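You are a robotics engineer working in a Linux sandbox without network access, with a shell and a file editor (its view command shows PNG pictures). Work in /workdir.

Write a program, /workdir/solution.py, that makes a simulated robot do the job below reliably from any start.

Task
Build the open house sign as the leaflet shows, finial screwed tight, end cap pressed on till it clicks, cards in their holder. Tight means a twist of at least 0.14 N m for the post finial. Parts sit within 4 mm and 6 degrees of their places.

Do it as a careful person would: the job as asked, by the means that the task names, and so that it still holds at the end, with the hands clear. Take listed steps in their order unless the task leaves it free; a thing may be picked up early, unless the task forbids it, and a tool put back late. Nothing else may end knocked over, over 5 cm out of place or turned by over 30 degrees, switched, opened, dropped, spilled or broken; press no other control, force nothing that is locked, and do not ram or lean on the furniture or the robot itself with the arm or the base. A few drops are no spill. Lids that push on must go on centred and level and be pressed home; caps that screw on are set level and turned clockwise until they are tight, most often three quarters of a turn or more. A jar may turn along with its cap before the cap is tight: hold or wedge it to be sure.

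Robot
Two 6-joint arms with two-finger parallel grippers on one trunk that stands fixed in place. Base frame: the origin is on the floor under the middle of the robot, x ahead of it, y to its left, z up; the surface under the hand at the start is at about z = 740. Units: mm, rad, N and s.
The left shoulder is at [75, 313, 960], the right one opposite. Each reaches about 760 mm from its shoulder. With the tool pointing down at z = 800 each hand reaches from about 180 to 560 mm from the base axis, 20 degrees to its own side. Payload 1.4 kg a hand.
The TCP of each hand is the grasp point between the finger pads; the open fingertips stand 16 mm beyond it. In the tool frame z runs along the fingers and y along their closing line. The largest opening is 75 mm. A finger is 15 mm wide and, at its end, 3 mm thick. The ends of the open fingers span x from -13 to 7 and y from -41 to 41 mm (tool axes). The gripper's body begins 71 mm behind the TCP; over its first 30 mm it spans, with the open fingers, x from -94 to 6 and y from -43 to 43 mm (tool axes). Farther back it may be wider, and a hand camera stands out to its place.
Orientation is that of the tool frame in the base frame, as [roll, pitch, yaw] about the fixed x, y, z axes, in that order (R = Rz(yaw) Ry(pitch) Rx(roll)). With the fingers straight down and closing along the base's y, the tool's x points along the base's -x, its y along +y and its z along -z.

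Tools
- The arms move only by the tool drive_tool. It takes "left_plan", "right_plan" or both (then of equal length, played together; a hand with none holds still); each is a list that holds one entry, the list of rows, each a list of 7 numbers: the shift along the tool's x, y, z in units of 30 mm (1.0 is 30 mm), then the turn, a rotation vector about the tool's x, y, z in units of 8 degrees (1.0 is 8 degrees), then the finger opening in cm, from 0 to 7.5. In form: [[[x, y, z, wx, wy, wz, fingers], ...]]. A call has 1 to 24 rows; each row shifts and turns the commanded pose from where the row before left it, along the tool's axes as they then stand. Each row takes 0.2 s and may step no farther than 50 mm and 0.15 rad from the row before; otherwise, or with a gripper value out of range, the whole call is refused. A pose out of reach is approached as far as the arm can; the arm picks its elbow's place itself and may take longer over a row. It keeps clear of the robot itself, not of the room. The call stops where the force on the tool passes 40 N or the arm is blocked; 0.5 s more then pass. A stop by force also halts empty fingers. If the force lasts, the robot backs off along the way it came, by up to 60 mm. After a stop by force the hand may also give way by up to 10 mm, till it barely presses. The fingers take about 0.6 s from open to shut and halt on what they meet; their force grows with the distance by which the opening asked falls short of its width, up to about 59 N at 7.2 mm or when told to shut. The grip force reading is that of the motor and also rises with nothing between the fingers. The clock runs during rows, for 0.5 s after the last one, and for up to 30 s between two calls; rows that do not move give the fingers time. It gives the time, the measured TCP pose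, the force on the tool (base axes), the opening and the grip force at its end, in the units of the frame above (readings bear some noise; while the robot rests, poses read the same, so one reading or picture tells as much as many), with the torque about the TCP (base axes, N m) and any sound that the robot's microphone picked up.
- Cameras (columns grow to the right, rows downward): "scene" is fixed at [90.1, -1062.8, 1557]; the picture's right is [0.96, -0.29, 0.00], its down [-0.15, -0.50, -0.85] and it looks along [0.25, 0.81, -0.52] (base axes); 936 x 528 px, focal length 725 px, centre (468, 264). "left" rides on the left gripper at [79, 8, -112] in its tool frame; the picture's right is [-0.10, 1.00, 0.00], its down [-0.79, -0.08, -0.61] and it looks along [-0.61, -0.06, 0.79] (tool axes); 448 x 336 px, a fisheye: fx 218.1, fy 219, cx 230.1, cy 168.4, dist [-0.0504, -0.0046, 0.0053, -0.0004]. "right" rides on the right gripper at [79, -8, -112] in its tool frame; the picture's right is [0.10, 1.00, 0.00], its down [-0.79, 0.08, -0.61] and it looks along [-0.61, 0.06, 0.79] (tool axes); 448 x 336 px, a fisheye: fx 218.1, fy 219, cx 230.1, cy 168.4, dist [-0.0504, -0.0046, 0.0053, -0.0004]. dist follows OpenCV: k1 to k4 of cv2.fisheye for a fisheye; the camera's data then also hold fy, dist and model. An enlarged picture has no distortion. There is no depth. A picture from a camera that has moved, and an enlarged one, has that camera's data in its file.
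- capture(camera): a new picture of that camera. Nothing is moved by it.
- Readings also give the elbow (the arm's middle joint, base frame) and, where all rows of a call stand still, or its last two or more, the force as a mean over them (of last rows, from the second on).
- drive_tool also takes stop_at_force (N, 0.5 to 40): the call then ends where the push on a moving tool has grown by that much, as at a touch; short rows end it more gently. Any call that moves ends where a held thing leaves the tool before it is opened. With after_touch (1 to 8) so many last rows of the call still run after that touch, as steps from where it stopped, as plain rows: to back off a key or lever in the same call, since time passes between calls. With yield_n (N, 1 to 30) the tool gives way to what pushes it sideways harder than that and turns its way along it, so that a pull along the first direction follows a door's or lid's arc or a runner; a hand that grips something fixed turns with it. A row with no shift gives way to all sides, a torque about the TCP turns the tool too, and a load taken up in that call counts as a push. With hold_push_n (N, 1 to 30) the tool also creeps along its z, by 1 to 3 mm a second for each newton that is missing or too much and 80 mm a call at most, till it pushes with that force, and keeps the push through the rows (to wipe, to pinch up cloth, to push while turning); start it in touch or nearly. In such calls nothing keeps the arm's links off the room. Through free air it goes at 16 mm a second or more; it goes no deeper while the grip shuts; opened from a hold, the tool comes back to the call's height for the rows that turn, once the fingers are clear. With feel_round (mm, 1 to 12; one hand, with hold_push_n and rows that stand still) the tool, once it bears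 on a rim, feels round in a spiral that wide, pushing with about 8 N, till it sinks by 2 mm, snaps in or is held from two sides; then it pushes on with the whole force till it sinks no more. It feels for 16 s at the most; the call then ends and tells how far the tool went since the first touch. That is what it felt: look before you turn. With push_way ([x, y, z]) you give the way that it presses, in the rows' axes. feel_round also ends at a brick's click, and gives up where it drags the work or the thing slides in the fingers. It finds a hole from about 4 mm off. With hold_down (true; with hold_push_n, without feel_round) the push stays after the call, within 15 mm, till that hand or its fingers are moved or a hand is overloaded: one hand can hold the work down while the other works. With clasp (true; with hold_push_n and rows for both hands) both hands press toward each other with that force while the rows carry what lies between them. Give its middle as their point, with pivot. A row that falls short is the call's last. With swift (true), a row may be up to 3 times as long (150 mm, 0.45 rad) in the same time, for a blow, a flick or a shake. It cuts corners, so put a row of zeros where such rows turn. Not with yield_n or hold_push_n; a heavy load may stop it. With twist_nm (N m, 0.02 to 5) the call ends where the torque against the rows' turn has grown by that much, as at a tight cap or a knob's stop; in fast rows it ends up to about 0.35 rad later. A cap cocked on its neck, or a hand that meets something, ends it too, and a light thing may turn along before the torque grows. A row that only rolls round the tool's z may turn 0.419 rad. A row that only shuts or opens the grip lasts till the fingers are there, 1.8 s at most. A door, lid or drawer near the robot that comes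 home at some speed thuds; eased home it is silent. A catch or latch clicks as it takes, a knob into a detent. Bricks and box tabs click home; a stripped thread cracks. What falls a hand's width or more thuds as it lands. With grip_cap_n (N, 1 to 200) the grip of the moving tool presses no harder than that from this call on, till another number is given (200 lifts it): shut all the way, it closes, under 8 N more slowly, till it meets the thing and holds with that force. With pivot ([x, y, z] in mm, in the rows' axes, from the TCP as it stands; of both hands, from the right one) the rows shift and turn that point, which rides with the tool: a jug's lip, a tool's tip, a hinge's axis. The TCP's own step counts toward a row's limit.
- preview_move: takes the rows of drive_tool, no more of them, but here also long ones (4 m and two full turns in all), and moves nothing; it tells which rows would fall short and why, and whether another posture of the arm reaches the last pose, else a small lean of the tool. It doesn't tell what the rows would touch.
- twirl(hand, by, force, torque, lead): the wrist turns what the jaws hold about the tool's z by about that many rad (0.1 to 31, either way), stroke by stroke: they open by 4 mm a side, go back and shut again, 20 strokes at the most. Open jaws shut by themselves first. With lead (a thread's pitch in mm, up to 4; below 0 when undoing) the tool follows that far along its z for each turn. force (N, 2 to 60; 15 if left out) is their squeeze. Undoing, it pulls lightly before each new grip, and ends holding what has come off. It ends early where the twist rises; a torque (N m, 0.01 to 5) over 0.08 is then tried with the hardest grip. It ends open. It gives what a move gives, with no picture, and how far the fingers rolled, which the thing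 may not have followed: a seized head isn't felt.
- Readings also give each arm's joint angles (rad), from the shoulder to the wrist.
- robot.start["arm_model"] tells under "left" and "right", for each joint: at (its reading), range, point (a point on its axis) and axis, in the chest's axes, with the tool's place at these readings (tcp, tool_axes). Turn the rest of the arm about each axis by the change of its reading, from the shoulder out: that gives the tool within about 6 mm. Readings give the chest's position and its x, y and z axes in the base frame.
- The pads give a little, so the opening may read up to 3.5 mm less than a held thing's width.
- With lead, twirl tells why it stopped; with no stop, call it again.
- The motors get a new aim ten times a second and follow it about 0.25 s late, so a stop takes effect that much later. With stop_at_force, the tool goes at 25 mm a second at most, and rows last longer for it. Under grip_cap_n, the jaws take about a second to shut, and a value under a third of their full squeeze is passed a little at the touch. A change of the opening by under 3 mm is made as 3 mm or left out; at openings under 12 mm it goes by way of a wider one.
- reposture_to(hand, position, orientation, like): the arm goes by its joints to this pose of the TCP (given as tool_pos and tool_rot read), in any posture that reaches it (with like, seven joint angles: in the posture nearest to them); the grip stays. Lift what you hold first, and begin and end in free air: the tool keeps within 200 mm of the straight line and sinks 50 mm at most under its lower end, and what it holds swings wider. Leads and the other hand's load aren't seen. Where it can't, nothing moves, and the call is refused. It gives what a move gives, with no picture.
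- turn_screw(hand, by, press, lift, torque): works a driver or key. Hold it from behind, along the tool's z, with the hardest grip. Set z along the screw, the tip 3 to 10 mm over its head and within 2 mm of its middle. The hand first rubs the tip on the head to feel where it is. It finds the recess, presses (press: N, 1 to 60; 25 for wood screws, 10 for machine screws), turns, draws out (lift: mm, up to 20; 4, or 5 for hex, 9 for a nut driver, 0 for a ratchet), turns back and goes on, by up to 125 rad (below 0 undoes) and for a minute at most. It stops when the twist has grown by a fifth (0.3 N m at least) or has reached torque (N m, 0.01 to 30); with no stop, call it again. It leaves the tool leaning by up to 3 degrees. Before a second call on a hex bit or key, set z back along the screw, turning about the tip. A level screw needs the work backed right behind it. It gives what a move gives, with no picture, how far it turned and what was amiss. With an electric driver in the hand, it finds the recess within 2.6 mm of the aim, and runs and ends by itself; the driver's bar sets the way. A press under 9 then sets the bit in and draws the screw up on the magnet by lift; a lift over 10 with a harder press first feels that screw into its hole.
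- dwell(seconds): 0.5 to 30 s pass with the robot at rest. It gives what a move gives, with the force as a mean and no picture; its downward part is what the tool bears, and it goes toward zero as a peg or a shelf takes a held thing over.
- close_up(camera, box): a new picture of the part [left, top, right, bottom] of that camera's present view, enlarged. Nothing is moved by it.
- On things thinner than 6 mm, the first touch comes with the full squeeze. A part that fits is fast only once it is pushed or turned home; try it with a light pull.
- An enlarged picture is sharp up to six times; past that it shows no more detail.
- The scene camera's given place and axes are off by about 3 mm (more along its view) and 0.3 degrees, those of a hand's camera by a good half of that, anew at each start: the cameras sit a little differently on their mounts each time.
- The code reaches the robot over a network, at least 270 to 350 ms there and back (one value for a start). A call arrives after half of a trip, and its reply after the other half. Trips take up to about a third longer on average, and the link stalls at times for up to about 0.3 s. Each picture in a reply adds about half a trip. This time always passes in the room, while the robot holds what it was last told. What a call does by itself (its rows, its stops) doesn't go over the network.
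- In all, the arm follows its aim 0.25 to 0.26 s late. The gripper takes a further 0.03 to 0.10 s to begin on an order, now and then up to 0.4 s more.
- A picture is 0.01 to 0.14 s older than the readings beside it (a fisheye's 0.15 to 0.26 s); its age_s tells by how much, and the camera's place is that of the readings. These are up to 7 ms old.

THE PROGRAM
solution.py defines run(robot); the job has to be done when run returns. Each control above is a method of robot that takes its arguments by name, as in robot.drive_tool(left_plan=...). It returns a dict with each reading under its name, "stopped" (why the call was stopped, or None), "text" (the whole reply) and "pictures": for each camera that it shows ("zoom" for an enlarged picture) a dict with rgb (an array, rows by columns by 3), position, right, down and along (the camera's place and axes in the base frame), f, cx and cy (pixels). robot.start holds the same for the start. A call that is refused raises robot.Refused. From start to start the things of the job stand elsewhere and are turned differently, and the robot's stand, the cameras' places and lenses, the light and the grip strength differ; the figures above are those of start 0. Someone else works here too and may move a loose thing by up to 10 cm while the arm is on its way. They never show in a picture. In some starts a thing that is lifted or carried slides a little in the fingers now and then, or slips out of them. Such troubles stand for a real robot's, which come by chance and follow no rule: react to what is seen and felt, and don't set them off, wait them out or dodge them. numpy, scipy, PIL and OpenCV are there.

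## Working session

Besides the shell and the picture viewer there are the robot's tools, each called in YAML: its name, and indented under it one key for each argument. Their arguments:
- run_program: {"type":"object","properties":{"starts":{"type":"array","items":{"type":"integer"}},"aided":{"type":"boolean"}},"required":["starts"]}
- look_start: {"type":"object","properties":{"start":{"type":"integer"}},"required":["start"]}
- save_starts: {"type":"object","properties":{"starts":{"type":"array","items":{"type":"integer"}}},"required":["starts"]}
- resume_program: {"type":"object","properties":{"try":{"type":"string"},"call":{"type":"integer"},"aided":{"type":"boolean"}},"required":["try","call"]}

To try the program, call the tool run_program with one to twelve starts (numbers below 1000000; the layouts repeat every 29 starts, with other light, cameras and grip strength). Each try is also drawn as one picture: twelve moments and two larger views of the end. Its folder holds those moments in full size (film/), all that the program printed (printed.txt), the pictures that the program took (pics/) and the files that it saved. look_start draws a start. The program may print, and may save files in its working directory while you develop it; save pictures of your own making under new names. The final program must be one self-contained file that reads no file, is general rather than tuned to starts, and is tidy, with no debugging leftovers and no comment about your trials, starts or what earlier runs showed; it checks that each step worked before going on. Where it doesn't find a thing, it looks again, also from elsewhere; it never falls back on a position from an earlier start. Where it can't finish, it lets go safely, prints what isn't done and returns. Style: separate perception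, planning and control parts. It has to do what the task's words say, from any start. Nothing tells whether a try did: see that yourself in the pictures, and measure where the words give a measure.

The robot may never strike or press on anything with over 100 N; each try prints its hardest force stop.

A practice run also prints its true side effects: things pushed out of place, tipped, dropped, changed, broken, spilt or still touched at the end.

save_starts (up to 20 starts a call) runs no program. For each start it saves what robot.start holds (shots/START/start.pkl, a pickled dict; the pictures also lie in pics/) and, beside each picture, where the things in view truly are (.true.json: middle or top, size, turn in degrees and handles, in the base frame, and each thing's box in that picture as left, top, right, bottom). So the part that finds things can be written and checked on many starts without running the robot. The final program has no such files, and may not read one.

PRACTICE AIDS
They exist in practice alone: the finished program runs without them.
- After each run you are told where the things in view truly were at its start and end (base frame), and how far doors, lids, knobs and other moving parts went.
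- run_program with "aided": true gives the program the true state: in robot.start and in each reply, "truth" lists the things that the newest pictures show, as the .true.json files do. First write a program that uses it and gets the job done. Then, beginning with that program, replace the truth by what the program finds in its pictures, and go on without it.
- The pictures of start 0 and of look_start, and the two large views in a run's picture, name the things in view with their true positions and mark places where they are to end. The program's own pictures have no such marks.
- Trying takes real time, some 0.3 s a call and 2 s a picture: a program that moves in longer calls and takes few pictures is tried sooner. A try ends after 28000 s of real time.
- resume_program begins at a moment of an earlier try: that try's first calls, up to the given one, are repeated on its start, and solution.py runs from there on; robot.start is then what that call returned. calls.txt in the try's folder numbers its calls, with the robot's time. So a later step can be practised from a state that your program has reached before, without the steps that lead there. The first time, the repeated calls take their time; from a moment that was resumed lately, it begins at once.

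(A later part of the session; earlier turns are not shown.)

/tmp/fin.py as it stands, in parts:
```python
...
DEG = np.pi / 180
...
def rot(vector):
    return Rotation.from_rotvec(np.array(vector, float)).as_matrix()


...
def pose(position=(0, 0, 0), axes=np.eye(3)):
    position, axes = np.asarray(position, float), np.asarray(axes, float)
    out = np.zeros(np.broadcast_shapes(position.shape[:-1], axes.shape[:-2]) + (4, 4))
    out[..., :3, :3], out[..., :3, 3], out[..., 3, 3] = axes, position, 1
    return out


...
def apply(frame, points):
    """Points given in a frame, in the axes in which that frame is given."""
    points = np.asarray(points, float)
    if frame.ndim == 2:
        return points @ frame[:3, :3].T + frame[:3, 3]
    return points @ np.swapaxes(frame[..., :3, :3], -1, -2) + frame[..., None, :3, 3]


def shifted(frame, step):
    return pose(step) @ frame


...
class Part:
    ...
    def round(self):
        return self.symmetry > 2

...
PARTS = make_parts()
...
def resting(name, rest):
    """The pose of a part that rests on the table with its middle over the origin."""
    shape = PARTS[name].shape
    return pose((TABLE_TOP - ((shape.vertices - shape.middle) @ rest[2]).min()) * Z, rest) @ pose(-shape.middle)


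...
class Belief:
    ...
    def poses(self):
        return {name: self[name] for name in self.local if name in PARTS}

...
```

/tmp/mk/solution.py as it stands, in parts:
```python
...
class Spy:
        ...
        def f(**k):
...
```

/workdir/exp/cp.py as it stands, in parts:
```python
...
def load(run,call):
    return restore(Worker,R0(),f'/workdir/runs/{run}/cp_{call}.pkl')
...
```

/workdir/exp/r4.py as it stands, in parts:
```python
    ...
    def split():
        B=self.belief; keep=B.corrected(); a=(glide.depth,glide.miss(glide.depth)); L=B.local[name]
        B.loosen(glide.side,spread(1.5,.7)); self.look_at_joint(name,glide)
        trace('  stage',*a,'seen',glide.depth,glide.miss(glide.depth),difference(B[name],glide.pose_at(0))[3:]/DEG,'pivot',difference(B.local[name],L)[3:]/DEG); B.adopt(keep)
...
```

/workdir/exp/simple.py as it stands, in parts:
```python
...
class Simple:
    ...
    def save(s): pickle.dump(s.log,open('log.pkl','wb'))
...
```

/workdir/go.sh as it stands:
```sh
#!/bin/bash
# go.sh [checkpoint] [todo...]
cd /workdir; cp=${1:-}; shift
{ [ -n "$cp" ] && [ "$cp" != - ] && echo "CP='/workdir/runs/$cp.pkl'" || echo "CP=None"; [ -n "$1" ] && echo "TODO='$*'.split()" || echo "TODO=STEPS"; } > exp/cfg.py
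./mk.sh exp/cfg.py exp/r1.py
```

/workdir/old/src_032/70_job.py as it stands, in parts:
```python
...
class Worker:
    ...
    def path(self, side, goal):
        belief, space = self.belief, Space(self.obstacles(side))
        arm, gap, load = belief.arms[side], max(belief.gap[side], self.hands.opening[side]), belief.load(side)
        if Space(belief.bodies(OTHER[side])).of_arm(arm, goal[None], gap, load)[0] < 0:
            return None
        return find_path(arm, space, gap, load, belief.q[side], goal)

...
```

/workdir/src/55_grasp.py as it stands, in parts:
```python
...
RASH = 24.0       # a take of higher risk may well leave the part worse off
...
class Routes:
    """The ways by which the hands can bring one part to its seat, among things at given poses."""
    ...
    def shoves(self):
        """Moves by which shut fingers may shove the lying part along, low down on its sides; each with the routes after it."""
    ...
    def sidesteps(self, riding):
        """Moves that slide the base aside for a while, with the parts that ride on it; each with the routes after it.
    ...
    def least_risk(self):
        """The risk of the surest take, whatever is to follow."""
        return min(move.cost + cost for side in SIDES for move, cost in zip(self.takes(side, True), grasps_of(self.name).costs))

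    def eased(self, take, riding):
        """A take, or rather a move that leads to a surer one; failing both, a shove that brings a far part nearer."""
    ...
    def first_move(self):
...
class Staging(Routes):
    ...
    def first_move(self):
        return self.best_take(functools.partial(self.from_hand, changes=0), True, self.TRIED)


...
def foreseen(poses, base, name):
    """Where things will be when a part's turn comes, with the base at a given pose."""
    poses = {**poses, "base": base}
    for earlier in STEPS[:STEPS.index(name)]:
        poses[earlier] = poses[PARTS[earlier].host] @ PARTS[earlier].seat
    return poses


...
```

```bash
cd /workdir && sed -n 394,600p src/55_grasp.py
```

```text
    def shoves(self):
        """Moves by which shut fingers may shove the lying part along, low down on its sides; each with the routes after it."""
        at, whole = self.poses[self.name], Space(surroundings(self.poses))
        points = apply(at, self.part.shape.vertices)
        ahead = unit(min(at[:3, :3].T, key=lambda axis: abs(axis[2])) * (1, 1, 0))
        for quarter, share, length in itertools.product(range(4), (0.12, 0.5, 0.88), (20, 40)):
            way = rot(quarter * np.pi / 2 * Z) @ ahead
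            axes = np.c_[way, np.cross(way, Z), -Z]
            low, high = (points @ axes).min(0), (points @ axes).max(0)
            spot = axes @ (low[0], low[1] + share * (high[1] - low[1]), high[2] - min(6, (high[2] - low[2]) / 2))
            pushed = self.pushed(spot, length * way)
            if self.neighbours.clearance(pushed[None], part_skin(self.name))[0] < 2:
                continue
            leans = np.array([axes @ rot(yaw * DEG * Z) @ rot(lean * DEG * Y) @ rot(roll * DEG * Z) for yaw in range(-150, 181, 30)
                              for lean in (0, 20, 35, 50) for roll in (0, 90, -90)])
            tips = corners((-5, -3, FINGERTIP), (6, 3, FINGERTIP)) @ np.swapaxes(leans, 1, 2) @ axes
            tools = pose(spot - np.c_[tips[..., 0].max(1), tips[..., 1].mean(1), tips[..., 2].max(1)] @ axes.T, leans)
            starts = shifted(tools, -RUN_UP * way)
            for side, arm in self.arms.items():
                costs = (sweep_costs(arm, whole, 0, [(starts, 0), (shifted(starts, APPROACH * Z), 0)])
                         + sweep_costs(arm, self.space, 0, [(starts, 0), (shifted(tools, length * way), 0)]))
                if np.isfinite(costs).any():
                    move = Move("shove", 3 + costs.min() / 3, pushed, side, tool=tools[costs.argmin()], step=length * way)
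                    yield move, self.among({**self.poses, self.name: pushed})

    def sidesteps(self, riding):
        """Moves that slide the base aside for a while, with the parts that ride on it; each with the routes after it.

        Loose parts that lie in the base's way are to be put aside first.
        """
        poses = self.poses
        sunk = shifted(poses[self.name], -8 * Z)[None]
        if not riding or Space([(PARTS["base"].shape, poses["base"])]).clearance(sunk, part_skin(self.name))[0] < -3:
            return
        for step in (*50 * circle(12), *90 * circle(16), *120 * circle(24)):
            goal = shifted(poses["base"], step)
            met = in_way_of_base(poses, goal, riding)
            left = {name: at for name, at in poses.items() if name not in met}
            if (self.inland(goal[:3, 3]) > 160 and all(PARTS[name].host and PARTS[name].steady and name != self.name for name in met)
                    and np.isfinite(plan_slide(self.arms, left, goal, riding).cost)):
                short_of_goal = shifted(goal, -6 * unit(step))
                yield Move("sidestep", 2 + norm(step) / 40 + len(met), goal), self.among(slid(left, short_of_goal, riding))

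    def least_risk(self):
        """The risk of the surest take, whatever is to follow."""
        return min(move.cost + cost for side in SIDES for move, cost in zip(self.takes(side, True), grasps_of(self.name).costs))

    def eased(self, take, riding):
        """A take, or rather a move that leads to a surer one; failing both, a shove that brings a far part nearer."""
        def stretch(side, at):
            return norm((apply(at, self.part.shape.middle) - self.arms[side].origin)[:2])

        shoves = list(self.shoves())
        options = [(move.cost + then.least_risk(), move, then) for move, then in (*shoves, *self.sidesteps(riding))]
        for hope, move, then in sorted(options, key=lambda option: option[0])[:6]:
            if hope < take.risk and move.cost + then.first_move().risk < take.risk:
                return move
        for move, _ in shoves:
            far, before = stretch(move.side, move.part), stretch(move.side, self.poses[self.name])
            if 480 < far < before - 10:
                take = cheapest([take, replace(move, cost=1000 + move.cost + far - before)])
        return take

    def first_move(self):
        best = Move("take", np.inf)
        for changes, skewed, enough in ((0, False, 7), (0, True, 10), (1, False, 15), (1, True, 22), (2, True, 0)):
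            take = self.best_take(functools.partial(self.from_hand, changes=changes), skewed, changes and self.TRIED)
            best = cheapest([best, take])
            if best.cost < enough:
                break
        return best

    def next_move(self, side, grasp):
        best = Move("place", np.inf)
        for changes in range(3):
            best = cheapest([best, *self.from_hand(side, grasp, changes, slack=2.0)])
            if best.cost < 8 + 14 * changes:
                break
        return best


def cheapest(moves):
    return min(moves, key=lambda move: move.cost)


# ======================================================================================
# Planning: looking ahead to later steps
# ======================================================================================

STEPS = ("post", "arm", "peg", "panel", "cap", "rider", "finial", "holder", "cards")


class Staging(Routes):
    """The ways to bring a part to a spot from which later routes lead on."""

    def __init__(self, later, poses):
        super().__init__(later.name, later.arms, poses, slack=later.slack)
        self.later, self.depots = later, later.depots

    def among(self, poses):
        return Staging(self.later, poses)

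    def from_hand(self, side, grasps, changes, slack=0.0):
        return self.set_downs(side, grasps, changes // 2, slack)

    def first_move(self):
        return self.best_take(functools.partial(self.from_hand, changes=0), True, self.TRIED)


def slid(poses, goal, riding):
    """Where things will be once the base has been slid to a goal with the parts that ride on it."""
    return {**poses, **{name: goal @ inv(poses["base"]) @ poses[name] for name in ("base", *riding)}}


def foreseen(poses, base, name):
    """Where things will be when a part's turn comes, with the base at a given pose."""
    poses = {**poses, "base": base}
    for earlier in STEPS[:STEPS.index(name)]:
        poses[earlier] = poses[PARTS[earlier].host] @ PARTS[earlier].seat
    return poses


def in_way_of_base(poses, goal, riding=STEPS[:2]):
    """The things that the base would meet on its way to a goal, once some parts ride on it."""
    track = np.array([between(poses["base"], goal, share) for share in (0, 0.5, 1)])
    gaps = {name: Space([(PARTS[name].shape, at)]).clearance(track, part_skin("base")) for name, at in poses.items()}
    return {name for name, gap in gaps.items() if gap.min() < min(10, gap[0] - 1)} - {"base", *riding}


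def seat_costs(arms, poses, base):
    """The costs of reaching those seats that are hard to reach, with the base at a given pose."""
    fixtures = {name: at for name, at in poses.items() if not PARTS[name].host}
    routes = (Routes(name, arms, foreseen(fixtures, base, name)) for name in ("peg", "panel", "rider", "holder", "cards"))
    return np.array([min(each.onward(side, 0).costs.min(initial=40) for side in SIDES) for each in routes])


def is_handy(arms, poses):
    return seat_costs(arms, poses, poses["base"]).max() < 9.5


def plan_base(arms, poses):
    """A pose of the base, close to where it is, at which the hands reach all the later seats."""
    def option(pull, yaw):
        for aside in (0, -12, 12):
            goal = nudged(poses["base"], np.r_[-pull, aside, 0, 0, 0, yaw * DEG])
            met = in_way_of_base(poses, goal)
            if all(PARTS[name].host and name not in RACK_SLOTS for name in met):
                return goal, seat_costs(arms, poses, goal).sum() + 5 * len(met) + pull / 20 + abs(yaw) / 6
        return None, 200

    if is_handy(arms, poses):
        return poses["base"]
    goals, costs = zip(*(option(pull, yaw) for pull in (0, 21, 42) for yaw in range(-18, 22, 3)))
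    costs = ndimage.convolve1d(np.reshape(costs, (3, -1)), (0.2, 0.6, 0.2), mode="nearest")
    return goals[costs.argmin()] if costs.min() < min(seat_costs(arms, poses, poses["base"]).sum(), 120) else poses["base"]


def plan_slide(arms, poses, goal, riding):
    """The grasp by which the base is best slid to a goal.

    It is a low one. Pushed toward the edge near its post the sign tips easily, unless the fingers shut along the push.
    """
    def tipping(arm, grasps):
        tools = poses[name] @ grasps.tools
        pushing = max(way @ poses["base"][:3, 1], 0) * (1 - np.abs(tools[:, :3, 1] @ poses["base"][:3, 1]))
        return grasps.costs if name == "base" else grasps.tools[:, 2, 3] / 10 * (1 + 1.5 * pushing)

    name, way = "post" if "post" in riding else "base", unit((goal - poses["base"])[:3, 3])
    return plan_hold(name, arms, [poses, slid(poses, goal, riding)], tipping)
```

```bash
cd /workdir && sed -n 735,812p src/70_job.py; ls runs/061_start300 | head -30; ./go.sh - ; cat > exp/t25.py <<'E'
import sys,time; sys.path.insert(0,'/workdir/exp')
from cp import *
os.chdir('/tmp'); np.set_printoptions(precision=1,suppress=True)
run='061_start300'
cs=sorted(int(f.split('_')[-1][:-4]) for f in glob.glob(f'/workdir/runs/{run}/cp_*'))
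w=load(run,cs[0])
for n,p in w.belief.poses().items(): print(n,p[:3,3],np.degrees(np.arctan2(p[1,0],p[0,0])).round())
print(PARTS['peg'].rests,PARTS['peg'].steady,PARTS['peg'].pinches)
E
python3 exp/t25.py; ls runs/063_start358/pics | grep png | sort -n | tail -20
```

```text
        for slack in (0.0, 2.0):
            routes = routes_with(slack)
            move = routes.next_move(side, self.grasp_in(side)) if side else routes.first_move()
            if np.isfinite(move.cost):
                break
        if side and np.isinf(move.cost):
            move = routes.any_set_down(side, self.grasp_in(side))
        elif not side and move.risk > RASH:
            move = routes.eased(move, self.built if may_sidestep else ())
        trace("MOVE", name, move.kind, side or move.side, move.cost, move.risk, slack or "", "staging" * isinstance(routes, Staging))
        return move

    def make_move(self, name, move):
        if not np.isfinite(move.cost):
            raise Trouble(f"no way is found to bring the {name} to its place")
        if side := self.belief.parent[name]:
            {"place": self.place, "hand over": self.hand_over, "set down": self.set_down}[move.kind](name, side, move)
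        else:
            {"take": self.take, "shove": self.shove, "sidestep": self.sidestep}[move.kind](name, move)
        checkpoint(self, name + " " + move.kind)

    def free_hands_for(self, name):
        for side in SIDES:
            if self.belief.load(side) and self.belief.parent[name] != side:
                self.lay_down(side)

    def install(self, name):
        """Does one step of the leaflet. The finial takes two calls, as setting it on may shake other parts loose."""
        for moves in range(MOVES):
            if not self.is_engaged(name) and name in self.belief.parent.values():
                raise Trouble(f"the {name} is out of its seat, with other parts on it")
            if self.belief.parent[name] not in SIDES:
                self.belief.hang(name, PARTS[name].host if self.is_engaged(name) else None)
            if self.is_engaged(name) and name not in self.belief.parent.values():
                self.belief.reframe(name, self.belief[PARTS[name].host] @ PARTS[name].seat)
            if self.sits(name):
                break
            if name == "arm" and self.is_done("cap"):
                self.push_back(name)
            elif self.is_engaged(name):
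                self.reseat(name)
            else:
                self.free_hands_for(name)
                self.make_move(name, self.plan_move(name, functools.partial(self.routes, name)))
        else:
            raise Trouble(f"the {name} doesn't get to its place")
        trace("PLACED", name, *np.divide(self.off_seat(name), (1, 1, DEG)))
        if name == "finial" and not moves:
            self.tighten(name)
        if name not in ("arm", "panel", "holder"):
            self.review(*{"finial": ("peg", "finial"), "cards": STEPS}.get(name, ()))
        checkpoint(self, name + " installed")

    def stage(self, name, base, may_sidestep=True):
        """Moves a part to a better spot if the sign would shut it in, or the base run into it on its way to a pose."""
        def later(slack):
            poses = self.belief.poses()
            return Routes(name, self.belief.arms, foreseen(poses, base, name), surroundings(poses, name), slack)

        def staging(slack):
            return Staging(later(slack), self.belief.poses())

        for _ in range(MOVES):
            may_stay = not self.belief.parent[name] and name not in in_way_of_base(self.belief.poses(), base, self.built)
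            wait = later(0).first_move() if may_stay else Move("take", np.inf)
            if wait.cost < 18 or wait.risk < RASH and wait.cost < staging(0).first_move().cost + 4:
                return
            self.free_hands_for(name)
            move = self.plan_move(name, staging, may_sidestep)
            if np.isinf(move.cost) or move.kind == "take" and move.cost + 4 > wait.cost and self.base_home is None:
                return
            self.make_move(name, move)
            if move.kind == "set down":
                return

    def come_clear(self):
        """Gets both hands into free air, the empty one first."""
        for side in sorted(SIDES, key=lambda each: bool(self.belief.load(each))):
calls.txt
case_115.pkl
case_184.pkl
cp_1003.pkl
cp_1016.pkl
cp_1032.pkl
cp_1034.pkl
cp_1066.pkl
cp_1082.pkl
cp_129.pkl
cp_145.pkl
cp_148.pkl
cp_183.pkl
cp_198.pkl
cp_201.pkl
cp_232.pkl
cp_237.pkl
cp_253.pkl
cp_274.pkl
cp_278.pkl
cp_379.pkl
cp_393.pkl
cp_398.pkl
cp_450.pkl
cp_458.pkl
cp_493.pkl
cp_50.pkl
cp_511.pkl
cp_514.pkl
cp_587.pkl
base [472.1 -78.8 740. ] -90.0
bench [471.2 -78.6 740. ] -90.0
rack [435.4 163.7 740. ] -83.0
panel [476.7 169.3 744.8] -83.0
rider [432.4 189.8 748.1] -83.0
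leaflet [ 769.7 -328.7  740. ] -92.0
holder [ 609.  -285.   739.9] -84.0
arm [256.3 -68.8 768.2] -63.0
post [322.9   5.3 753.9] -84.0
cards [557.3 304.1 740.2] -33.0
finial [588.9 -69.9 756.9] 81.0
cap [ 412.7 -380.   739.9] 0.0
peg [538.4 159.1 739.9] -0.0
(array([[1., 0., 0.],
       [0., 1., 0.],
       [0., 0., 1.]]), array([[ 1. ,  0. ,  0. ],
       [ 0. ,  0.2, -1. ],
       [ 0. ,  1. ,  0.2]]), array([[ 1.,  0.,  0.],
       [ 0., -1., -0.],
       [ 0.,  0., -1.]])) (5, 0) [((-2, 0, 34.0), array([0., 1., 0.]), 16, 1.0), ((0, 0, 33.0), array([0., 1., 0.]), 16, 0.0), ((2, 0, 34.0), array([0., 1., 0.]), 16, 1.0), ((0, 0, 8), array([0., 1., 0.]), 7.7, 1)]
563_zoom.png
564_zoom.png
565_zoom.png
566_zoom.png
567_zoom.png
568_zoom.png
569_zoom.png
570_zoom.png
571_zoom.png
572_zoom.png
573_zoom.png
574_zoom.png
575_zoom.png
576_zoom.png
577_zoom.png
578_zoom.png
581_left.png
582_right.png
583_zoom.png
584_zoom.png
```

```bash
cd /workdir && cat > exp/t25.py <<'E'
import sys,time; sys.path.insert(0,'/workdir/exp')
from cp import *
from multiprocessing import Pool
os.chdir('/tmp'); np.set_printoptions(precision=1,suppress=True)
run='061_start300'
cs=sorted(int(f.split('_')[-1][:-4]) for f in glob.glob(f'/workdir/runs/{run}/cp_*'))
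w=load(run,cs[0])
P=foreseen(w.belief.poses(),w.belief['base'],'peg')
P['finial']=shifted(P['finial'],np.array([339-607,-49+69,0.]))
def lying(name,way,xy,yaw):
    at=pose(axes=rot(yaw*DEG*Z))@resting(name,PARTS[name].rests[way]); m=apply(at,PARTS[name].shape.middle)
    return shifted(at,np.r_[xy-m[:2],0])
def one(yaw):
    t=time.time(); Q={**P,'peg':lying('peg',1,np.array([608,38.]),yaw)}
    r=Routes('peg',w.belief.arms,Q,slack=2.0); m=r.first_move(); out=[yaw,Q['peg'][:3,2],'first',round(m.cost,1),'least',round(r.least_risk(),1)]
    if m.risk>RASH:
        sh=list(r.shoves()); sd=list(r.sidesteps(['base','post','arm']))
        e=r.eased(m,['base','post','arm'])
        out+=['shoves',[(a.side,a.step[:2],round(b.least_risk(),1)) for a,b in sh],'sidesteps',[((a.part-Q['base'])[:2,3],round(b.least_risk(),1)) for a,b in sd],e.kind,e.cost]
    print(*out,round(time.time()-t),flush=True)
if __name__=='__main__':
    with Pool(2) as p: p.map(one,range(0,360,30),1)
E
OMP_NUM_THREADS=1 OPENBLAS_NUM_THREADS=1 timeout 200 python3 exp/t25.py; python3 - <<'E'
from PIL import Image
import glob
fs=sorted(glob.glob('runs/063_start358/pics/*zoom*.png'),key=lambda f:int(f.split('/')[-1].split('_')[0]))[-20:]
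S=Image.new('RGB',(5*320,4*260))
for i,f in enumerate(fs):
    im=Image.open(f).convert('RGB'); im.thumbnail((320,260)); S.paste(im,(i%5*320,i//5*260))
S.save('v/end358.png')
E
```

```text
30 [ 0.5 -0.9  0.2] first 19.8 least 8.2 5
0 [ 0.  -1.   0.2] first 17.4 least 7.2 6
90 [ 1.  -0.   0.2] first 27.0 least 16.4 6
120 [0.9 0.5 0.2] first 26.4 least 15.8 6
60 [ 0.9 -0.5  0.2] first inf least inf shoves [] sidesteps [(array([-48.3,  12.9]), np.float64(inf)), (array([-48.3, -12.9]), np.float64(inf)), (array([-35.4, -35.4]), np.float64(inf)), (array([-12.9, -48.3]), np.float64(inf)), (array([ 12.9, -48.3]), np.float64(inf)), (array([ 35.4, -35.4]), np.float64(inf)), (array([-88.3, -17.6]), np.float64(inf)), (array([-74.8, -50. ]), np.float64(inf)), (array([-50. , -74.8]), np.float64(inf)), (array([-17.6, -88.3]), np.float64(inf)), (array([ 17.6, -88.3]), np.float64(inf)), (array([ 50. , -74.8]), np.float64(inf)), (array([ 74.8, -50. ]), np.float64(inf)), (array([-119. ,  -15.7]), np.float64(inf)), (array([-110.9,  -45.9]), np.float64(inf)), (array([-95.2, -73.1]), np.float64(inf)), (array([-73.1, -95.2]), np.float64(inf)), (array([ -45.9, -110.9]), np.float64(inf)), (array([ -15.7, -119. ]), np.float64(inf)), (array([  15.7, -119. ]), np.float64(inf)), (array([  45.9, -110.9]), np.float64(inf)), (array([ 73.1, -95.2]), np.float64(inf)), (array([ 95.2, -73.1]), np.float64(inf)), (array([110.9, -45.9]), np.float64(inf))] take inf 49
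180 [0.  1.  0.2] first 8.5 least 7.3 2
210 [-0.5  0.9  0.2] first 8.9 least 7.6 2
150 [0.5 0.9 0.2] first inf least inf shoves [('left', array([-10. , -17.3]), np.float64(21.7)), ('left', array([-10. , -17.3]), np.float64(inf)), ('left', array([ 17.3, -10. ]), np.float64(inf))] sidesteps [(array([-48.3,  12.9]), np.float64(8.6)), (array([-48.3, -12.9]), np.float64(8.6)), (array([-35.4, -35.4]), np.float64(inf)), (array([-12.9, -48.3]), np.float64(inf)), (array([ 12.9, -48.3]), np.float64(inf)), (array([ 35.4, -35.4]), np.float64(inf)), (array([ 48.3, -12.9]), np.float64(inf)), (array([-88.3, -17.6]), np.float64(7.8)), (array([-74.8, -50. ]), np.float64(9.4)), (array([-50. , -74.8]), np.float64(inf)), (array([-17.6, -88.3]), np.float64(inf)), (array([ 17.6, -88.3]), np.float64(inf)), (array([ 50. , -74.8]), np.float64(inf)), (array([ 74.8, -50. ]), np.float64(inf)), (array([-119. ,  -15.7]), np.float64(7.8)), (array([-110.9,  -45.9]), np.float64(7.8)), (array([-95.2, -73.1]), np.float64(7.8)), (array([-73.1, -95.2]), np.float64(7.8)), (array([ -45.9, -110.9]), np.float64(10.3)), (array([ -15.7, -119. ]), np.float64(inf)), (array([  15.7, -119. ]), np.float64(inf)), (array([  45.9, -110.9]), np.float64(inf)), (array([ 73.1, -95.2]), np.float64(inf)), (array([ 95.2, -73.1]), np.float64(inf))] sidestep 4.25 62
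240 [-0.9  0.5  0.2] first inf least inf shoves [] sidesteps [(array([-48.3,  12.9]), np.float64(inf)), (array([-48.3, -12.9]), np.float64(inf)), (array([-35.4, -35.4]), np.float64(inf)), (array([-12.9, -48.3]), np.float64(inf)), (array([ 12.9, -48.3]), np.float64(inf)), (array([ 35.4, -35.4]), np.float64(inf)), (array([-88.3, -17.6]), np.float64(inf)), (array([-74.8, -50. ]), np.float64(inf)), (array([-50. , -74.8]), np.float64(inf)), (array([-17.6, -88.3]), np.float64(inf)), (array([ 17.6, -88.3]), np.float64(inf)), (array([ 50. , -74.8]), np.float64(inf)), (array([ 74.8, -50. ]), np.float64(inf)), (array([-119. ,  -15.7]), np.float64(inf)), (array([-110.9,  -45.9]), np.float64(inf)), (array([-95.2, -73.1]), np.float64(inf)), (array([-73.1, -95.2]), np.float64(inf)), (array([ -45.9, -110.9]), np.float64(inf)), (array([ -15.7, -119. ]), np.float64(inf)), (array([  15.7, -119. ]), np.float64(inf)), (array([  45.9, -110.9]), np.float64(inf)), (array([ 73.1, -95.2]), np.float64(inf)), (array([ 95.2, -73.1]), np.float64(inf)), (array([110.9, -45.9]), np.float64(inf))] take inf 59
300 [-0.9 -0.5  0.2] first 27.5 least 17.0 7
270 [-1.   0.   0.2] first inf least inf shoves [('left', array([20., -0.]), np.float64(inf)), ('left', array([20., -0.]), np.float64(13.5))] sidesteps [(array([-48.3,  12.9]), np.float64(inf)), (array([-48.3, -12.9]), np.float64(11.8)), (array([-35.4, -35.4]), np.float64(8.3)), (array([-12.9, -48.3]), np.float64(8.3)), (array([ 12.9, -48.3]), np.float64(8.3)), (array([ 35.4, -35.4]), np.float64(8.3)), (array([-88.3, -17.6]), np.float64(10.5)), (array([-74.8, -50. ]), np.float64(6.9)), (array([-50. , -74.8]), np.float64(5.0)), (array([-17.6, -88.3]), np.float64(3.9)), (array([ 17.6, -88.3]), np.float64(3.9)), (array([ 50. , -74.8]), np.float64(6.2)), (array([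 74.8, -50. ]), np.float64(8.3)), (array([-119. ,  -15.7]), np.float64(6.2)), (array([-110.9,  -45.9]), np.float64(6.9)), (array([-95.2, -73.1]), np.float64(3.9)), (array([-73.1, -95.2]), np.float64(3.9)), (array([ -45.9, -110.9]), np.float64(3.9)), (array([ -15.7, -119. ]), np.float64(3.9)), (array([  15.7, -119. ]), np.float64(3.9)), (array([  45.9, -110.9]), np.float64(3.9)), (array([ 73.1, -95.2]), np.float64(5.5)), (array([ 95.2, -73.1]), np.float64(7.6))] sidestep 4.25 60
330 [-0.5 -0.9  0.2] first inf least inf shoves [('left', array([ 17.3, -10. ]), np.float64(inf)), ('left', array([-10. , -17.3]), np.float64(14.8)), ('left', array([-10. , -17.3]), np.float64(11.2))] sidesteps [(array([-48.3,  12.9]), np.float64(8.0)), (array([-48.3, -12.9]), np.float64(8.1)), (array([-35.4, -35.4]), np.float64(inf)), (array([-12.9, -48.3]), np.float64(inf)), (array([ 12.9, -48.3]), np.float64(inf)), (array([ 35.4, -35.4]), np.float64(inf)), (array([-88.3, -17.6]), np.float64(4.1)), (array([-74.8, -50. ]), np.float64(4.1)), (array([-50. , -74.8]), np.float64(9.5)), (array([-17.6, -88.3]), np.float64(inf)), (array([ 17.6, -88.3]), np.float64(inf)), (array([ 50. , -74.8]), np.float64(inf)), (array([ 74.8, -50. ]), np.float64(inf)), (array([-119. ,  -15.7]), np.float64(4.1)), (array([-110.9,  -45.9]), np.float64(4.1)), (array([-95.2, -73.1]), np.float64(4.1)), (array([-73.1, -95.2]), np.float64(4.1)), (array([ -45.9, -110.9]), np.float64(8.0)), (array([ -15.7, -119. ]), np.float64(inf)), (array([  15.7, -119. ]), np.float64(inf)), (array([  45.9, -110.9]), np.float64(inf)), (array([ 73.1, -95.2]), np.float64(inf)), (array([ 95.2, -73.1]), np.float64(inf))] sidestep 5.25 66
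```

View /workdir/v/end358.png

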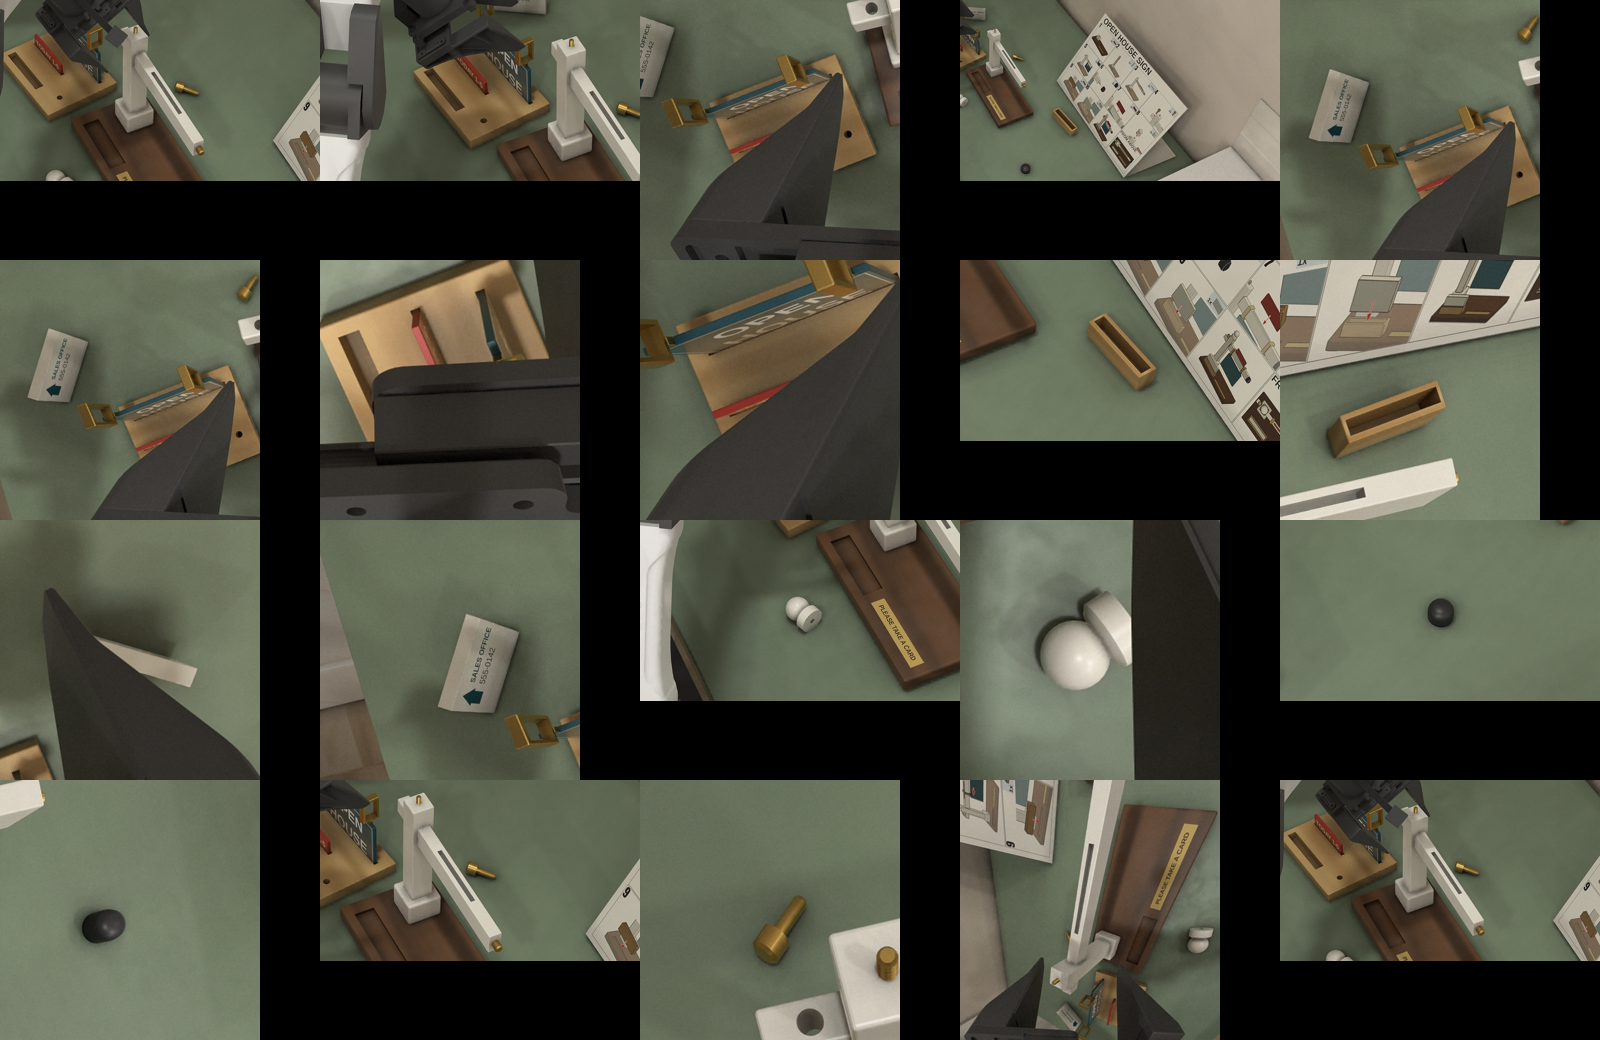

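```bash
cd /workdir && sed -n 1,110p src/50_space.py && grep -n "def take" -A62 src/70_job.py && grep -n "def shove" -A45 src/70_job.py
```

```text
# ======================================================================================
# Planning: free space
# ======================================================================================

AMPLE = 25.0  # clearances are not measured beyond this


def make_hand_skin():
    """Points on the hand, how each moves with the opening, and how far each is from the fingertips."""
    def from_tip(points):
        return norm(points - FINGERTIP * Z)

    skins = [(shape.skin(lambda p: min(3 + 0.17 * from_tip(p), 13 if p[2] > -72 else 40)), side)
             for side, shape in [*FINGERS.items(), (0, PALM), (0, CAMERA_BOOM)]]
    points = np.vstack([skin for skin, _ in skins])
    return points, np.vstack([np.tile(side * Y / 2, (len(skin), 1)) for skin, side in skins]), from_tip(points)


HAND_SKIN, HAND_SLIDE, HAND_LEVERS = make_hand_skin()
LIMB_SKINS = {link: shape.skin(lambda p: 55) for link, shape in LIMBS.items()}
LIMB_SKINS[1] = LIMB_SKINS[1][LIMB_SKINS[1][:, 2] > 150]
SLENDER_SKINS = {part.shape: part.shape.skin(lambda p: 16) for part in PARTS.values() if part.host}


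@functools.cache
def part_skin(name):
    return PARTS[name].shape.skin(lambda p: 12)


class Space:
    """Things to keep clear of, as (shape, pose). Clearances are given for whole stacks of poses."""

    def __init__(self, things):
        self.things = [(shape, inv(frame).astype(np.float32)) for shape, frame in things]
        self.slender = [(shape, frame) for shape, frame in things if shape in SLENDER_SKINS]

    def clearance(self, frames, skin, margins=0.0):
        least, margins = np.full(len(frames), AMPLE), np.broadcast_to(margins, len(skin))
        middle = (skin.min(0) + skin.max(0)) / 2
        radius = (norm(skin - middle) + margins).max()
        frames, skin = frames.astype(np.float32), skin.astype(np.float32)
        for shape, back in self.things:
            local = back @ frames
            outside = np.abs(apply(local, [middle])[:, 0] - shape.middle) - (shape.high - shape.middle)
            near = np.flatnonzero((norm(np.maximum(outside, 0)) < radius + least) & (least > -AMPLE))
            if len(near):
                points = local[near, :3, :3] @ skin.T + local[near, :3, 3:]
                outside = np.maximum(points - shape.high[:, None], shape.low[:, None] - points).max(1)
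                which, point = np.nonzero(outside - margins < least[near, None])
                if len(which):
                    np.minimum.at(least, near[which], shape.distance(points[which, :, point]) - margins[point])
        return least

    def of_bulk(self, frames, shape, margin):
        """The clearance of a bulky body from those things that might pass between the points of its skin."""
        body, backs = Space([(shape, pose())]), inv(frames)
        return [body.clearance(backs @ frame, SLENDER_SKINS[thing], margin) for thing, frame in self.slender]

    def of_hand(self, tools, gap, sway=0.04):
        """The clearance of a hand that may be turned by an angle about its fingertips."""
        return np.min([self.clearance(tools, HAND_SKIN + gap * HAND_SLIDE, sway * HAND_LEVERS),
                       *self.of_bulk(tools, PALM, 100 * sway), *self.of_bulk(tools, CAMERA_BOOM, 140 * sway)], 0)

    def of_limbs(self, frames):
        return np.min([*(self.clearance(frames[link], skin, 8.0) for link, skin in LIMB_SKINS.items()),
                       *self.of_bulk(frames[2], LIMBS[2], 8.0), *self.of_bulk(frames[3], LIMBS[3], 8.0)], 0)

    def of_arm(self, arm, q, gap, load=None):
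        """The clearance of a whole arm, also from itself; a load is (part, pose in the tool's frame)."""
        frames = arm.frames(q)
        found, outermost = [self.of_limbs(frames), self.of_hand(frames[-1], gap)], HAND_SKIN[HAND_SKIN[:, 0] > 60]
        if load:
            carried = apply(load[1], part_skin(load[0]))
            found, outermost = found + [self.clearance(frames[-1], carried)], np.vstack([outermost, carried])
        found += [Space([(LIMBS[k], pose())]).clearance(inv(frames[k]) @ frames[-1], outermost) for k in (1, 2)]
        return np.min(found, 0)


262:    def take(self, name, move):
263-        side, tool = move.side, move.part @ move.grasp.tools[0]
264-        self.make_room(side, [tool, tool @ pose(-APPROACH * Z)])
265-        self.come_up(name, move, functools.partial(self.check_lying, name, side))
266-        self.close_on(name, side, move.grasp)
267-        lifts = LIFT * np.outer((1, 2, 3), Z)
268-        free = Space(self.obstacles(side)).clearance(shifted(self.belief[name], lifts), part_skin(name)) > 0
269-        self.hands.reach(side, shifted(self.belief[side], lifts[free.argmax()]), step=6)
270-        self.trail[side] = []
271-        self.look_at_held(name, side)
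272-        trace("held", unscrew(self.belief.local[name] @ move.grasp.tools[0]) / (1, 1, 1, DEG, DEG, DEG))
273-
274-    def come_up_to_sign(self, move):
275-        def look():
276-            self.check_sign([self.eyes.whole(move.side), *self.eyes.close(move.side, self.belief[move.side][:3, 3], 80)])
277-
278-        if not np.isfinite(move.cost):
279-            raise Trouble(f"the {move.held} can't be held")
280-        self.come_up(move.held, move, look)
281-
282-    def hold_sign(self, move, squeeze=200):
283-        self.come_up_to_sign(move)
284-        if self.hands.grip(move.side, 0, squeeze) < move.grasp.widths[0] - 5:
285-            raise Trouble(f"the fingers miss the {move.held}")
286-
287-    def let_go(self, side, back=APPROACH):
288-        self.hands.grip(side, max(self.belief.gap[side] + OPEN_TO_LEAVE + 2, 16))
289-        self.hands.reach(side, self.belief[side] @ pose(-back * Z), step=8)
290-        self.trail[side] = []
291-
292-    def hand_over(self, name, side, move):
293-        def look():
294-            middle, radius = apply(self.belief[name], PARTS[name].shape.middle), PARTS[name].shape.radius + 10
295-            self.check_held(name, side, [view for camera in SIDES for view in self.eyes.close(camera, middle, radius)]
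296-                            + [self.eyes.whole(move.side)])
297-
298-        tool = move.part @ inv(self.belief.local[name])
299-        self.make_room(side, [tool])
300-        self.travel(side, self.hands.joints_for(side, tool))
301-        self.come_up(name, replace(move, part=self.belief[name]), look)
302-        self.close_on(name, move.side, move.grasp)
303-        self.let_go(side)
304-        self.look_at_held(name, move.side)
305-
306-    def set_down(self, name, side, move):
307-        def tool_at(depth):
308-            return shifted(move.part, -depth * Z) @ inv(self.belief.local[name])
309-
310-        self.make_room(side, [tool_at(-LIFT), tool_at(0)])
311-        self.travel(side, self.hands.joints_for(side, tool_at(-LIFT)))
312-        self.look_at_held(name, side, may_slide=False)
313-        glide = Glide(self.hands, side, side, tool_at)
314-        for depth in (-16, -9, -4):
315-            glide.steer_to(depth)
316-        glide.press_to(1, 1.5)
317-        glide.relax()
318-        lying = shifted(move.part, (self.belief[name] - move.part)[:3, 3] * (1, 1, 0))
319-        self.belief.put(name, lying, on_table(lying, 2, 3, 0.5))
320-        self.let_go(side)
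321-        self.check_lying(name, side)
322-
323-    def lay_down(self, side):
324-        name = self.belief.load(side)[0]
330:    def shove(self, name, move):
331-        side, way = move.side, unit(move.step)
332-        start = shifted(move.tool, -RUN_UP * way)
333-        self.make_room(side, [start])
334-        self.travel(side, self.hands.joints_for(side, shifted(start, APPROACH * Z)))
335-        on_part = inv(self.belief[name]) @ start
336-        self.check_lying(name, side)
337-        self.hands.grip(side, 0)
338-        Glide(self.hands, side, side, lambda depth: shifted(self.belief[name] @ on_part, -depth * Z)).home_in(0, 2, tries=2)
339-        self.hands.reach(side, shifted(self.belief[name] @ on_part, RUN_UP * way + move.step), step=4)
340-        self.hands.reach(side, shifted(self.belief[side], APPROACH * Z - RUN_UP * way))
341-        self.belief.put(name, move.part, on_table(move.part, 6, 12, 0.5))
342-        self.survey([name])
343-
344-    def slide_base(self, goal):
345-        """Slides the base to a goal; each pull adds what is seen to be left undone by the arm's bending."""
346-        belief, hands = self.belief, self.hands
347-        move = plan_slide(belief.arms, belief.poses(), goal, self.built)
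348-        if not np.isfinite(move.cost) or in_way_of_base(belief.poses(), goal, self.built):
349-            raise Trouble("the base can't be slid")
350-        side = move.side
351-        self.park(OTHER[side])
352-        self.hold_sign(move)
353-        asked, hold = belief["base"], belief.relative(side, "base")[0]
354-        step = difference(goal @ hold, asked @ hold)[:3]
355-        for count in range(-int(norm(step) / 40), 10):
356-            rest, before, hand = difference(goal, belief["base"]), asked, belief[side]
357-            asked = nudged(asked, 0.8 * rest / max(norm(rest[:3]) / 40, 1))
358-            track = np.array([between(before, asked, k / 8) for k in range(1, 9)])
359-            lead = hands.droop[side] + hands.bends(side, hand[:3, 3]) @ unit(step) * DRAG
360-            hands.drive({side: hands.joints_for(side, track @ hold) + lead}, pace=0.12)
361-            if (belief[side] @ inv(hold))[2, 3] > TABLE_TOP + 13:  # the sign tips in this hold: let it sink back
362-                belief.arms[side].shunned.append(self.last_goal[1])
363-                trace("TROUBLE", "tips")
364-                hands.relax(side)
365-                break
366-            belief.local["base"] = nudged(belief["base"], difference(belief[side] @ inv(hold), hand @ inv(hold)) * (1, 1, 0, 0, 0, 0.7))
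367-            belief.loosen("base", on_table(belief["base"], 4, 3))
368-            self.allow_play()
369-            self.check_sign(self.eyes.close("scene", belief["base"][:3, 3], 150))
370-            trace("slide", difference(goal, belief["base"])[[0, 1, 5]] / (1, 1, DEG), difference(goal, belief[side] @ inv(hold)) / (1, 1, 1, DEG, DEG, DEG), hands.reply[f"{side}_contact_force"], hands.reply[f"{side}_torque"], belief.gap[side], off_truth("base", belief["base"]))
371-            if alike(goal, belief["base"], 4 + count / 2, 1 + count / 4):
372-                break
373-        hands.relax(side)
374-        crept = (inv(hold) @ belief.relative(side, "base")[0])[2, 3]
375-        self.let_go(side, APPROACH + np.clip(crept + 5, 0, 30))
```

```bash
cd /workdir && grep -n "^PARTS" -B45 -A60 src/15_parts.py | cut -c1-170
```

```text
73-    cards = Shape().block((-44.5, -6.5, 0), (44.5, 6.5, 51), WHITE, 1)
74-    return {
75-        "base": Part(base, BROWN, 1, pinches=[((-85, 25, 47), line, 46, 0) for line in (X, Y)]),
76-        "bench": Part(bench, ANY, 1),  # the wall behind the table and the counter beside it, from where the base first lies
77-        "rack": Part(rack, TAN, 1),
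78-        "leaflet": Part(leaflet, ANY, 1, yaws=(-180, -45)),
79-        "post": Part(post, WHITE, 2, (ON_END, ON_SIDE),
80-                     [((0, 0, z), line, 28, abs(z - 90) / 20) for z in (25, 80, 100, 120, 140, 185) for line in (X, Y)]
81-                     + [((0, 0, 160), Y, 28, 3.5)],
82-                     "base", pose((-85, 25, 12)), -Z, 44, corner=(14, 14, 0)),
83-        "arm": Part(arm, WHITE, 1, (UPRIGHT, ON_SIDE, ON_SIDE.T, INVERTED),
84-                    [((x, 0, -14), line, width, abs(x - 55) / 30) for x in (20, 45, 70, 95, 120, 145, 170)
85-                     for line, width in ((Y, 16), (Z, 28))],
86-                    "post", pose((14, 0, 172.3)), -X, 56, [(-56, 0, -11)], (0, 8, 11)),
87-        "peg": Part(peg, BRASS, 24, (UPRIGHT, rot(X * 81 * DEG), INVERTED),
88-                    [((x, 0, 33 + abs(x) / 2), Y, 16, abs(x) / 2) for x in (-2, 0, 2)] + [((0, 0, 8), Y, 7.7, 1)],
89-                    "arm", pose((-39.5, 0, -26)), -Z, 26, steady=(5, 0), spare=10),
90-        "panel": Part(panel, TEAL, 1, (UPRIGHT, rot(X * 83.5 * DEG), rot(-X * 83.5 * DEG)),
91-                      [((x, 0, z), Y, width, cost) for x in (-52, 52)
92-                       for z, width, cost in ((106, 24.6, 0), (68, 5, 0.6), (40, 5, 1.5), (15, 5, 2.5))]
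93-                      + [((x, y, 104.2), Z, 37, 12) for x in (-52, 52) for y in (-11.5, 11.5)]
94-                      + [((x, 0, 106), X, 10, 0.5) for x in (-52, 52)] + [((0, 0, 67), Y, 5, 0)],
95-                      "arm", pose((86.5, 0, -119.7)), -X, 156.5, [(-57, 0, 104.2), (47, 0, 104.2)], (0, 8, 14),
96-                      hollow=True, steady=(), lift=1.4, yaws=(-200, -20), footing=4),
97-        "cap": Part(cap, BLACK, 24, (UPRIGHT, ON_SIDE, INVERTED), [((0, 0, 8), Y, 30, 0), ((0, 0, 10), Y, 30, 0.2)],
98-                    "arm", pose((186, 0, -14), ON_END.T), -X, 10, bite=-1),
99-        "rider": Part(rider, RED, 1, (UPRIGHT, ON_SIDE, ON_SIDE.T, INVERTED),
100-                      [((x, 0, 22), Y, 5, abs(x) / 60) for x in (-32, -16, 0, 16, 32)]
101-                      + [((x, y, 16), Z, 32, 2) for x in (-25, 25) for y in (-4, 4)],
102-                      "arm", pose((86.5, 0, -8)), -Z, 8, corner=(42, 2.5, 0), inset=(0, 2.5, 0),
103-                      steady=(4,), yaws=(-200, -20), footing=8),
104-        "finial": Part(finial, WHITE, 24, (rot(X * 93 * DEG), UPRIGHT), [((0, 0, 9), Y, 32, 0), ((0, 0, 28), Y, 30, 2)],
105-                       "post", pose((0, 0, 200)), -Z, 11, steady=(1, 0), bite=1.2),
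106-        "holder": Part(holder, TAN, 2, (UPRIGHT, ON_SIDE, INVERTED),
107-                       [((x, 0, 16), Y, 26, abs(x) / 60) for x in (-36, -18, 0, 18, 36)]
108-                       + [((x, 0, 14), Z, 28, 1) for x in (-36, 0, 36)]
109-                       + [((x, y, 28), Y, 5.5, 12) for x in (-20, 20) for y in (-10.25, 10.25)],
110-                       "base", pose((-60, -39, 17)), -Z, 5, corner=(49, 13, 0), bite=2.5),
111-        "cards": Part(cards, WHITE, 2, (UPRIGHT, ON_SIDE, ON_END),
112-                      [((x, 0, 38), Y, 13, abs(x) / 60) for x in (-32, -16, 0, 16, 32)]
113-                      + [((x, y, 25.5), Z, 51, 6) for x in (-25, 25) for y in (-3.5, 3.5)],
114-                      "holder", pose((0, 0, 4)), -Z, 24, corner=(44.5, 6.5, 0)),
115-    }
116-
117-
118:PARTS = make_parts()
119-# How far each part may shift and turn in its seat, in its own axes.
120-PLAY = {"post": spread(0.2, 0.6), "arm": spread((1, 0.2, 0.2), 0.6), "peg": spread(0.2, 1),
121-        "panel": spread((2.5, 2, 0.2), (1.2, 0.2, 0.6)), "cap": spread(0.1, 0.3), "rider": spread((1, 0.2, 0.2), (3, 0.3, 0.3)),
122-        "finial": spread(0.1, 0.3), "holder": spread(0.4, 0.4), "cards": spread(0.6, (2, 0.3, 0.7))}
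123-# Patches with print or an opening, which tell apart poses that have the same outline.
124-MARKS = {"post": [((x, -12, 146), (x, 12, 177)) for x in (-14, 14)],
125-         "arm": [((45, -6, 0), (128, 6, 0)), ((-47, -6, 0), (-32, 6, 0))],
126-         "rider": [((-35, y, 20), (35, y, 27.5)) for y in (-2.5, 2.5)],
127-         "holder": [((-43, -11, 28), (43, 11, 28))],
128-         "cards": [((-38, y, 29), (38, y, 46)) for y in (-6.5, 6.5)],
129-         "cap": []}
130-RACK_SLOTS = {"panel": pose((0, 41.5, 4)), "rider": pose((-26, 0, 8))}
131-TABLE = (Shape().solid(corners((-400, -1500, 0), (1500, 1500, TABLE_TOP)), GREEN), pose())
132-
133-
134-def is_same_place(name, one, other, mm, degrees):
135-    """Whether two poses of a part are alike at its middle, but for turns that leave it the same."""
136-    middle = pose(PARTS[name].shape.middle)
137-    return any(alike(one @ turn @ middle, other @ middle, mm, degrees) for turn in PARTS[name].turns)
138-
139-
140-def twins_of(name):
141-    """The motions that leave a part's bulk where it is, whatever becomes of its details."""
142-    part = PARTS[name]
143-    bulk = np.vstack(list(itertools.compress(part.shape.hulls, np.equal(part.shape.paints, part.paint))))
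144-    size, middle = np.ptp(bulk, axis=0), (bulk.min(0) + bulk.max(0)) / 2
145-    return [turned(pose(), turn.as_rotvec(), middle) for turn in Rotation.create_group("C2" if part.round else "O", "X")
146-            if np.abs(np.abs(turn.apply(size)) - size).max() < 3]
147-
148-
149-def cocked_poses(name):
150-    """Poses, in its host's frame, of a part that has tipped over to one side just after its first touch."""
151-    part = PARTS[name]
152-    at = shifted(part.seat, (3 - part.travel) * part.way)
153-    tilts = min(14 / part.shape.radius, 25 * DEG) * circle(4) @ rot(swing(Z, part.way)).T
154-    return np.array([turned(at, tilt, apply(at, part.noses[0])) for tilt in tilts])
155-
156-
157-def resting(name, rest):
158-    """The pose of a part that rests on the table with its middle over the origin."""
159-    shape = PARTS[name].shape
160-    return pose((TABLE_TOP - ((shape.vertices - shape.middle) @ rest[2]).min()) * Z, rest) @ pose(-shape.middle)
161-
162-
```

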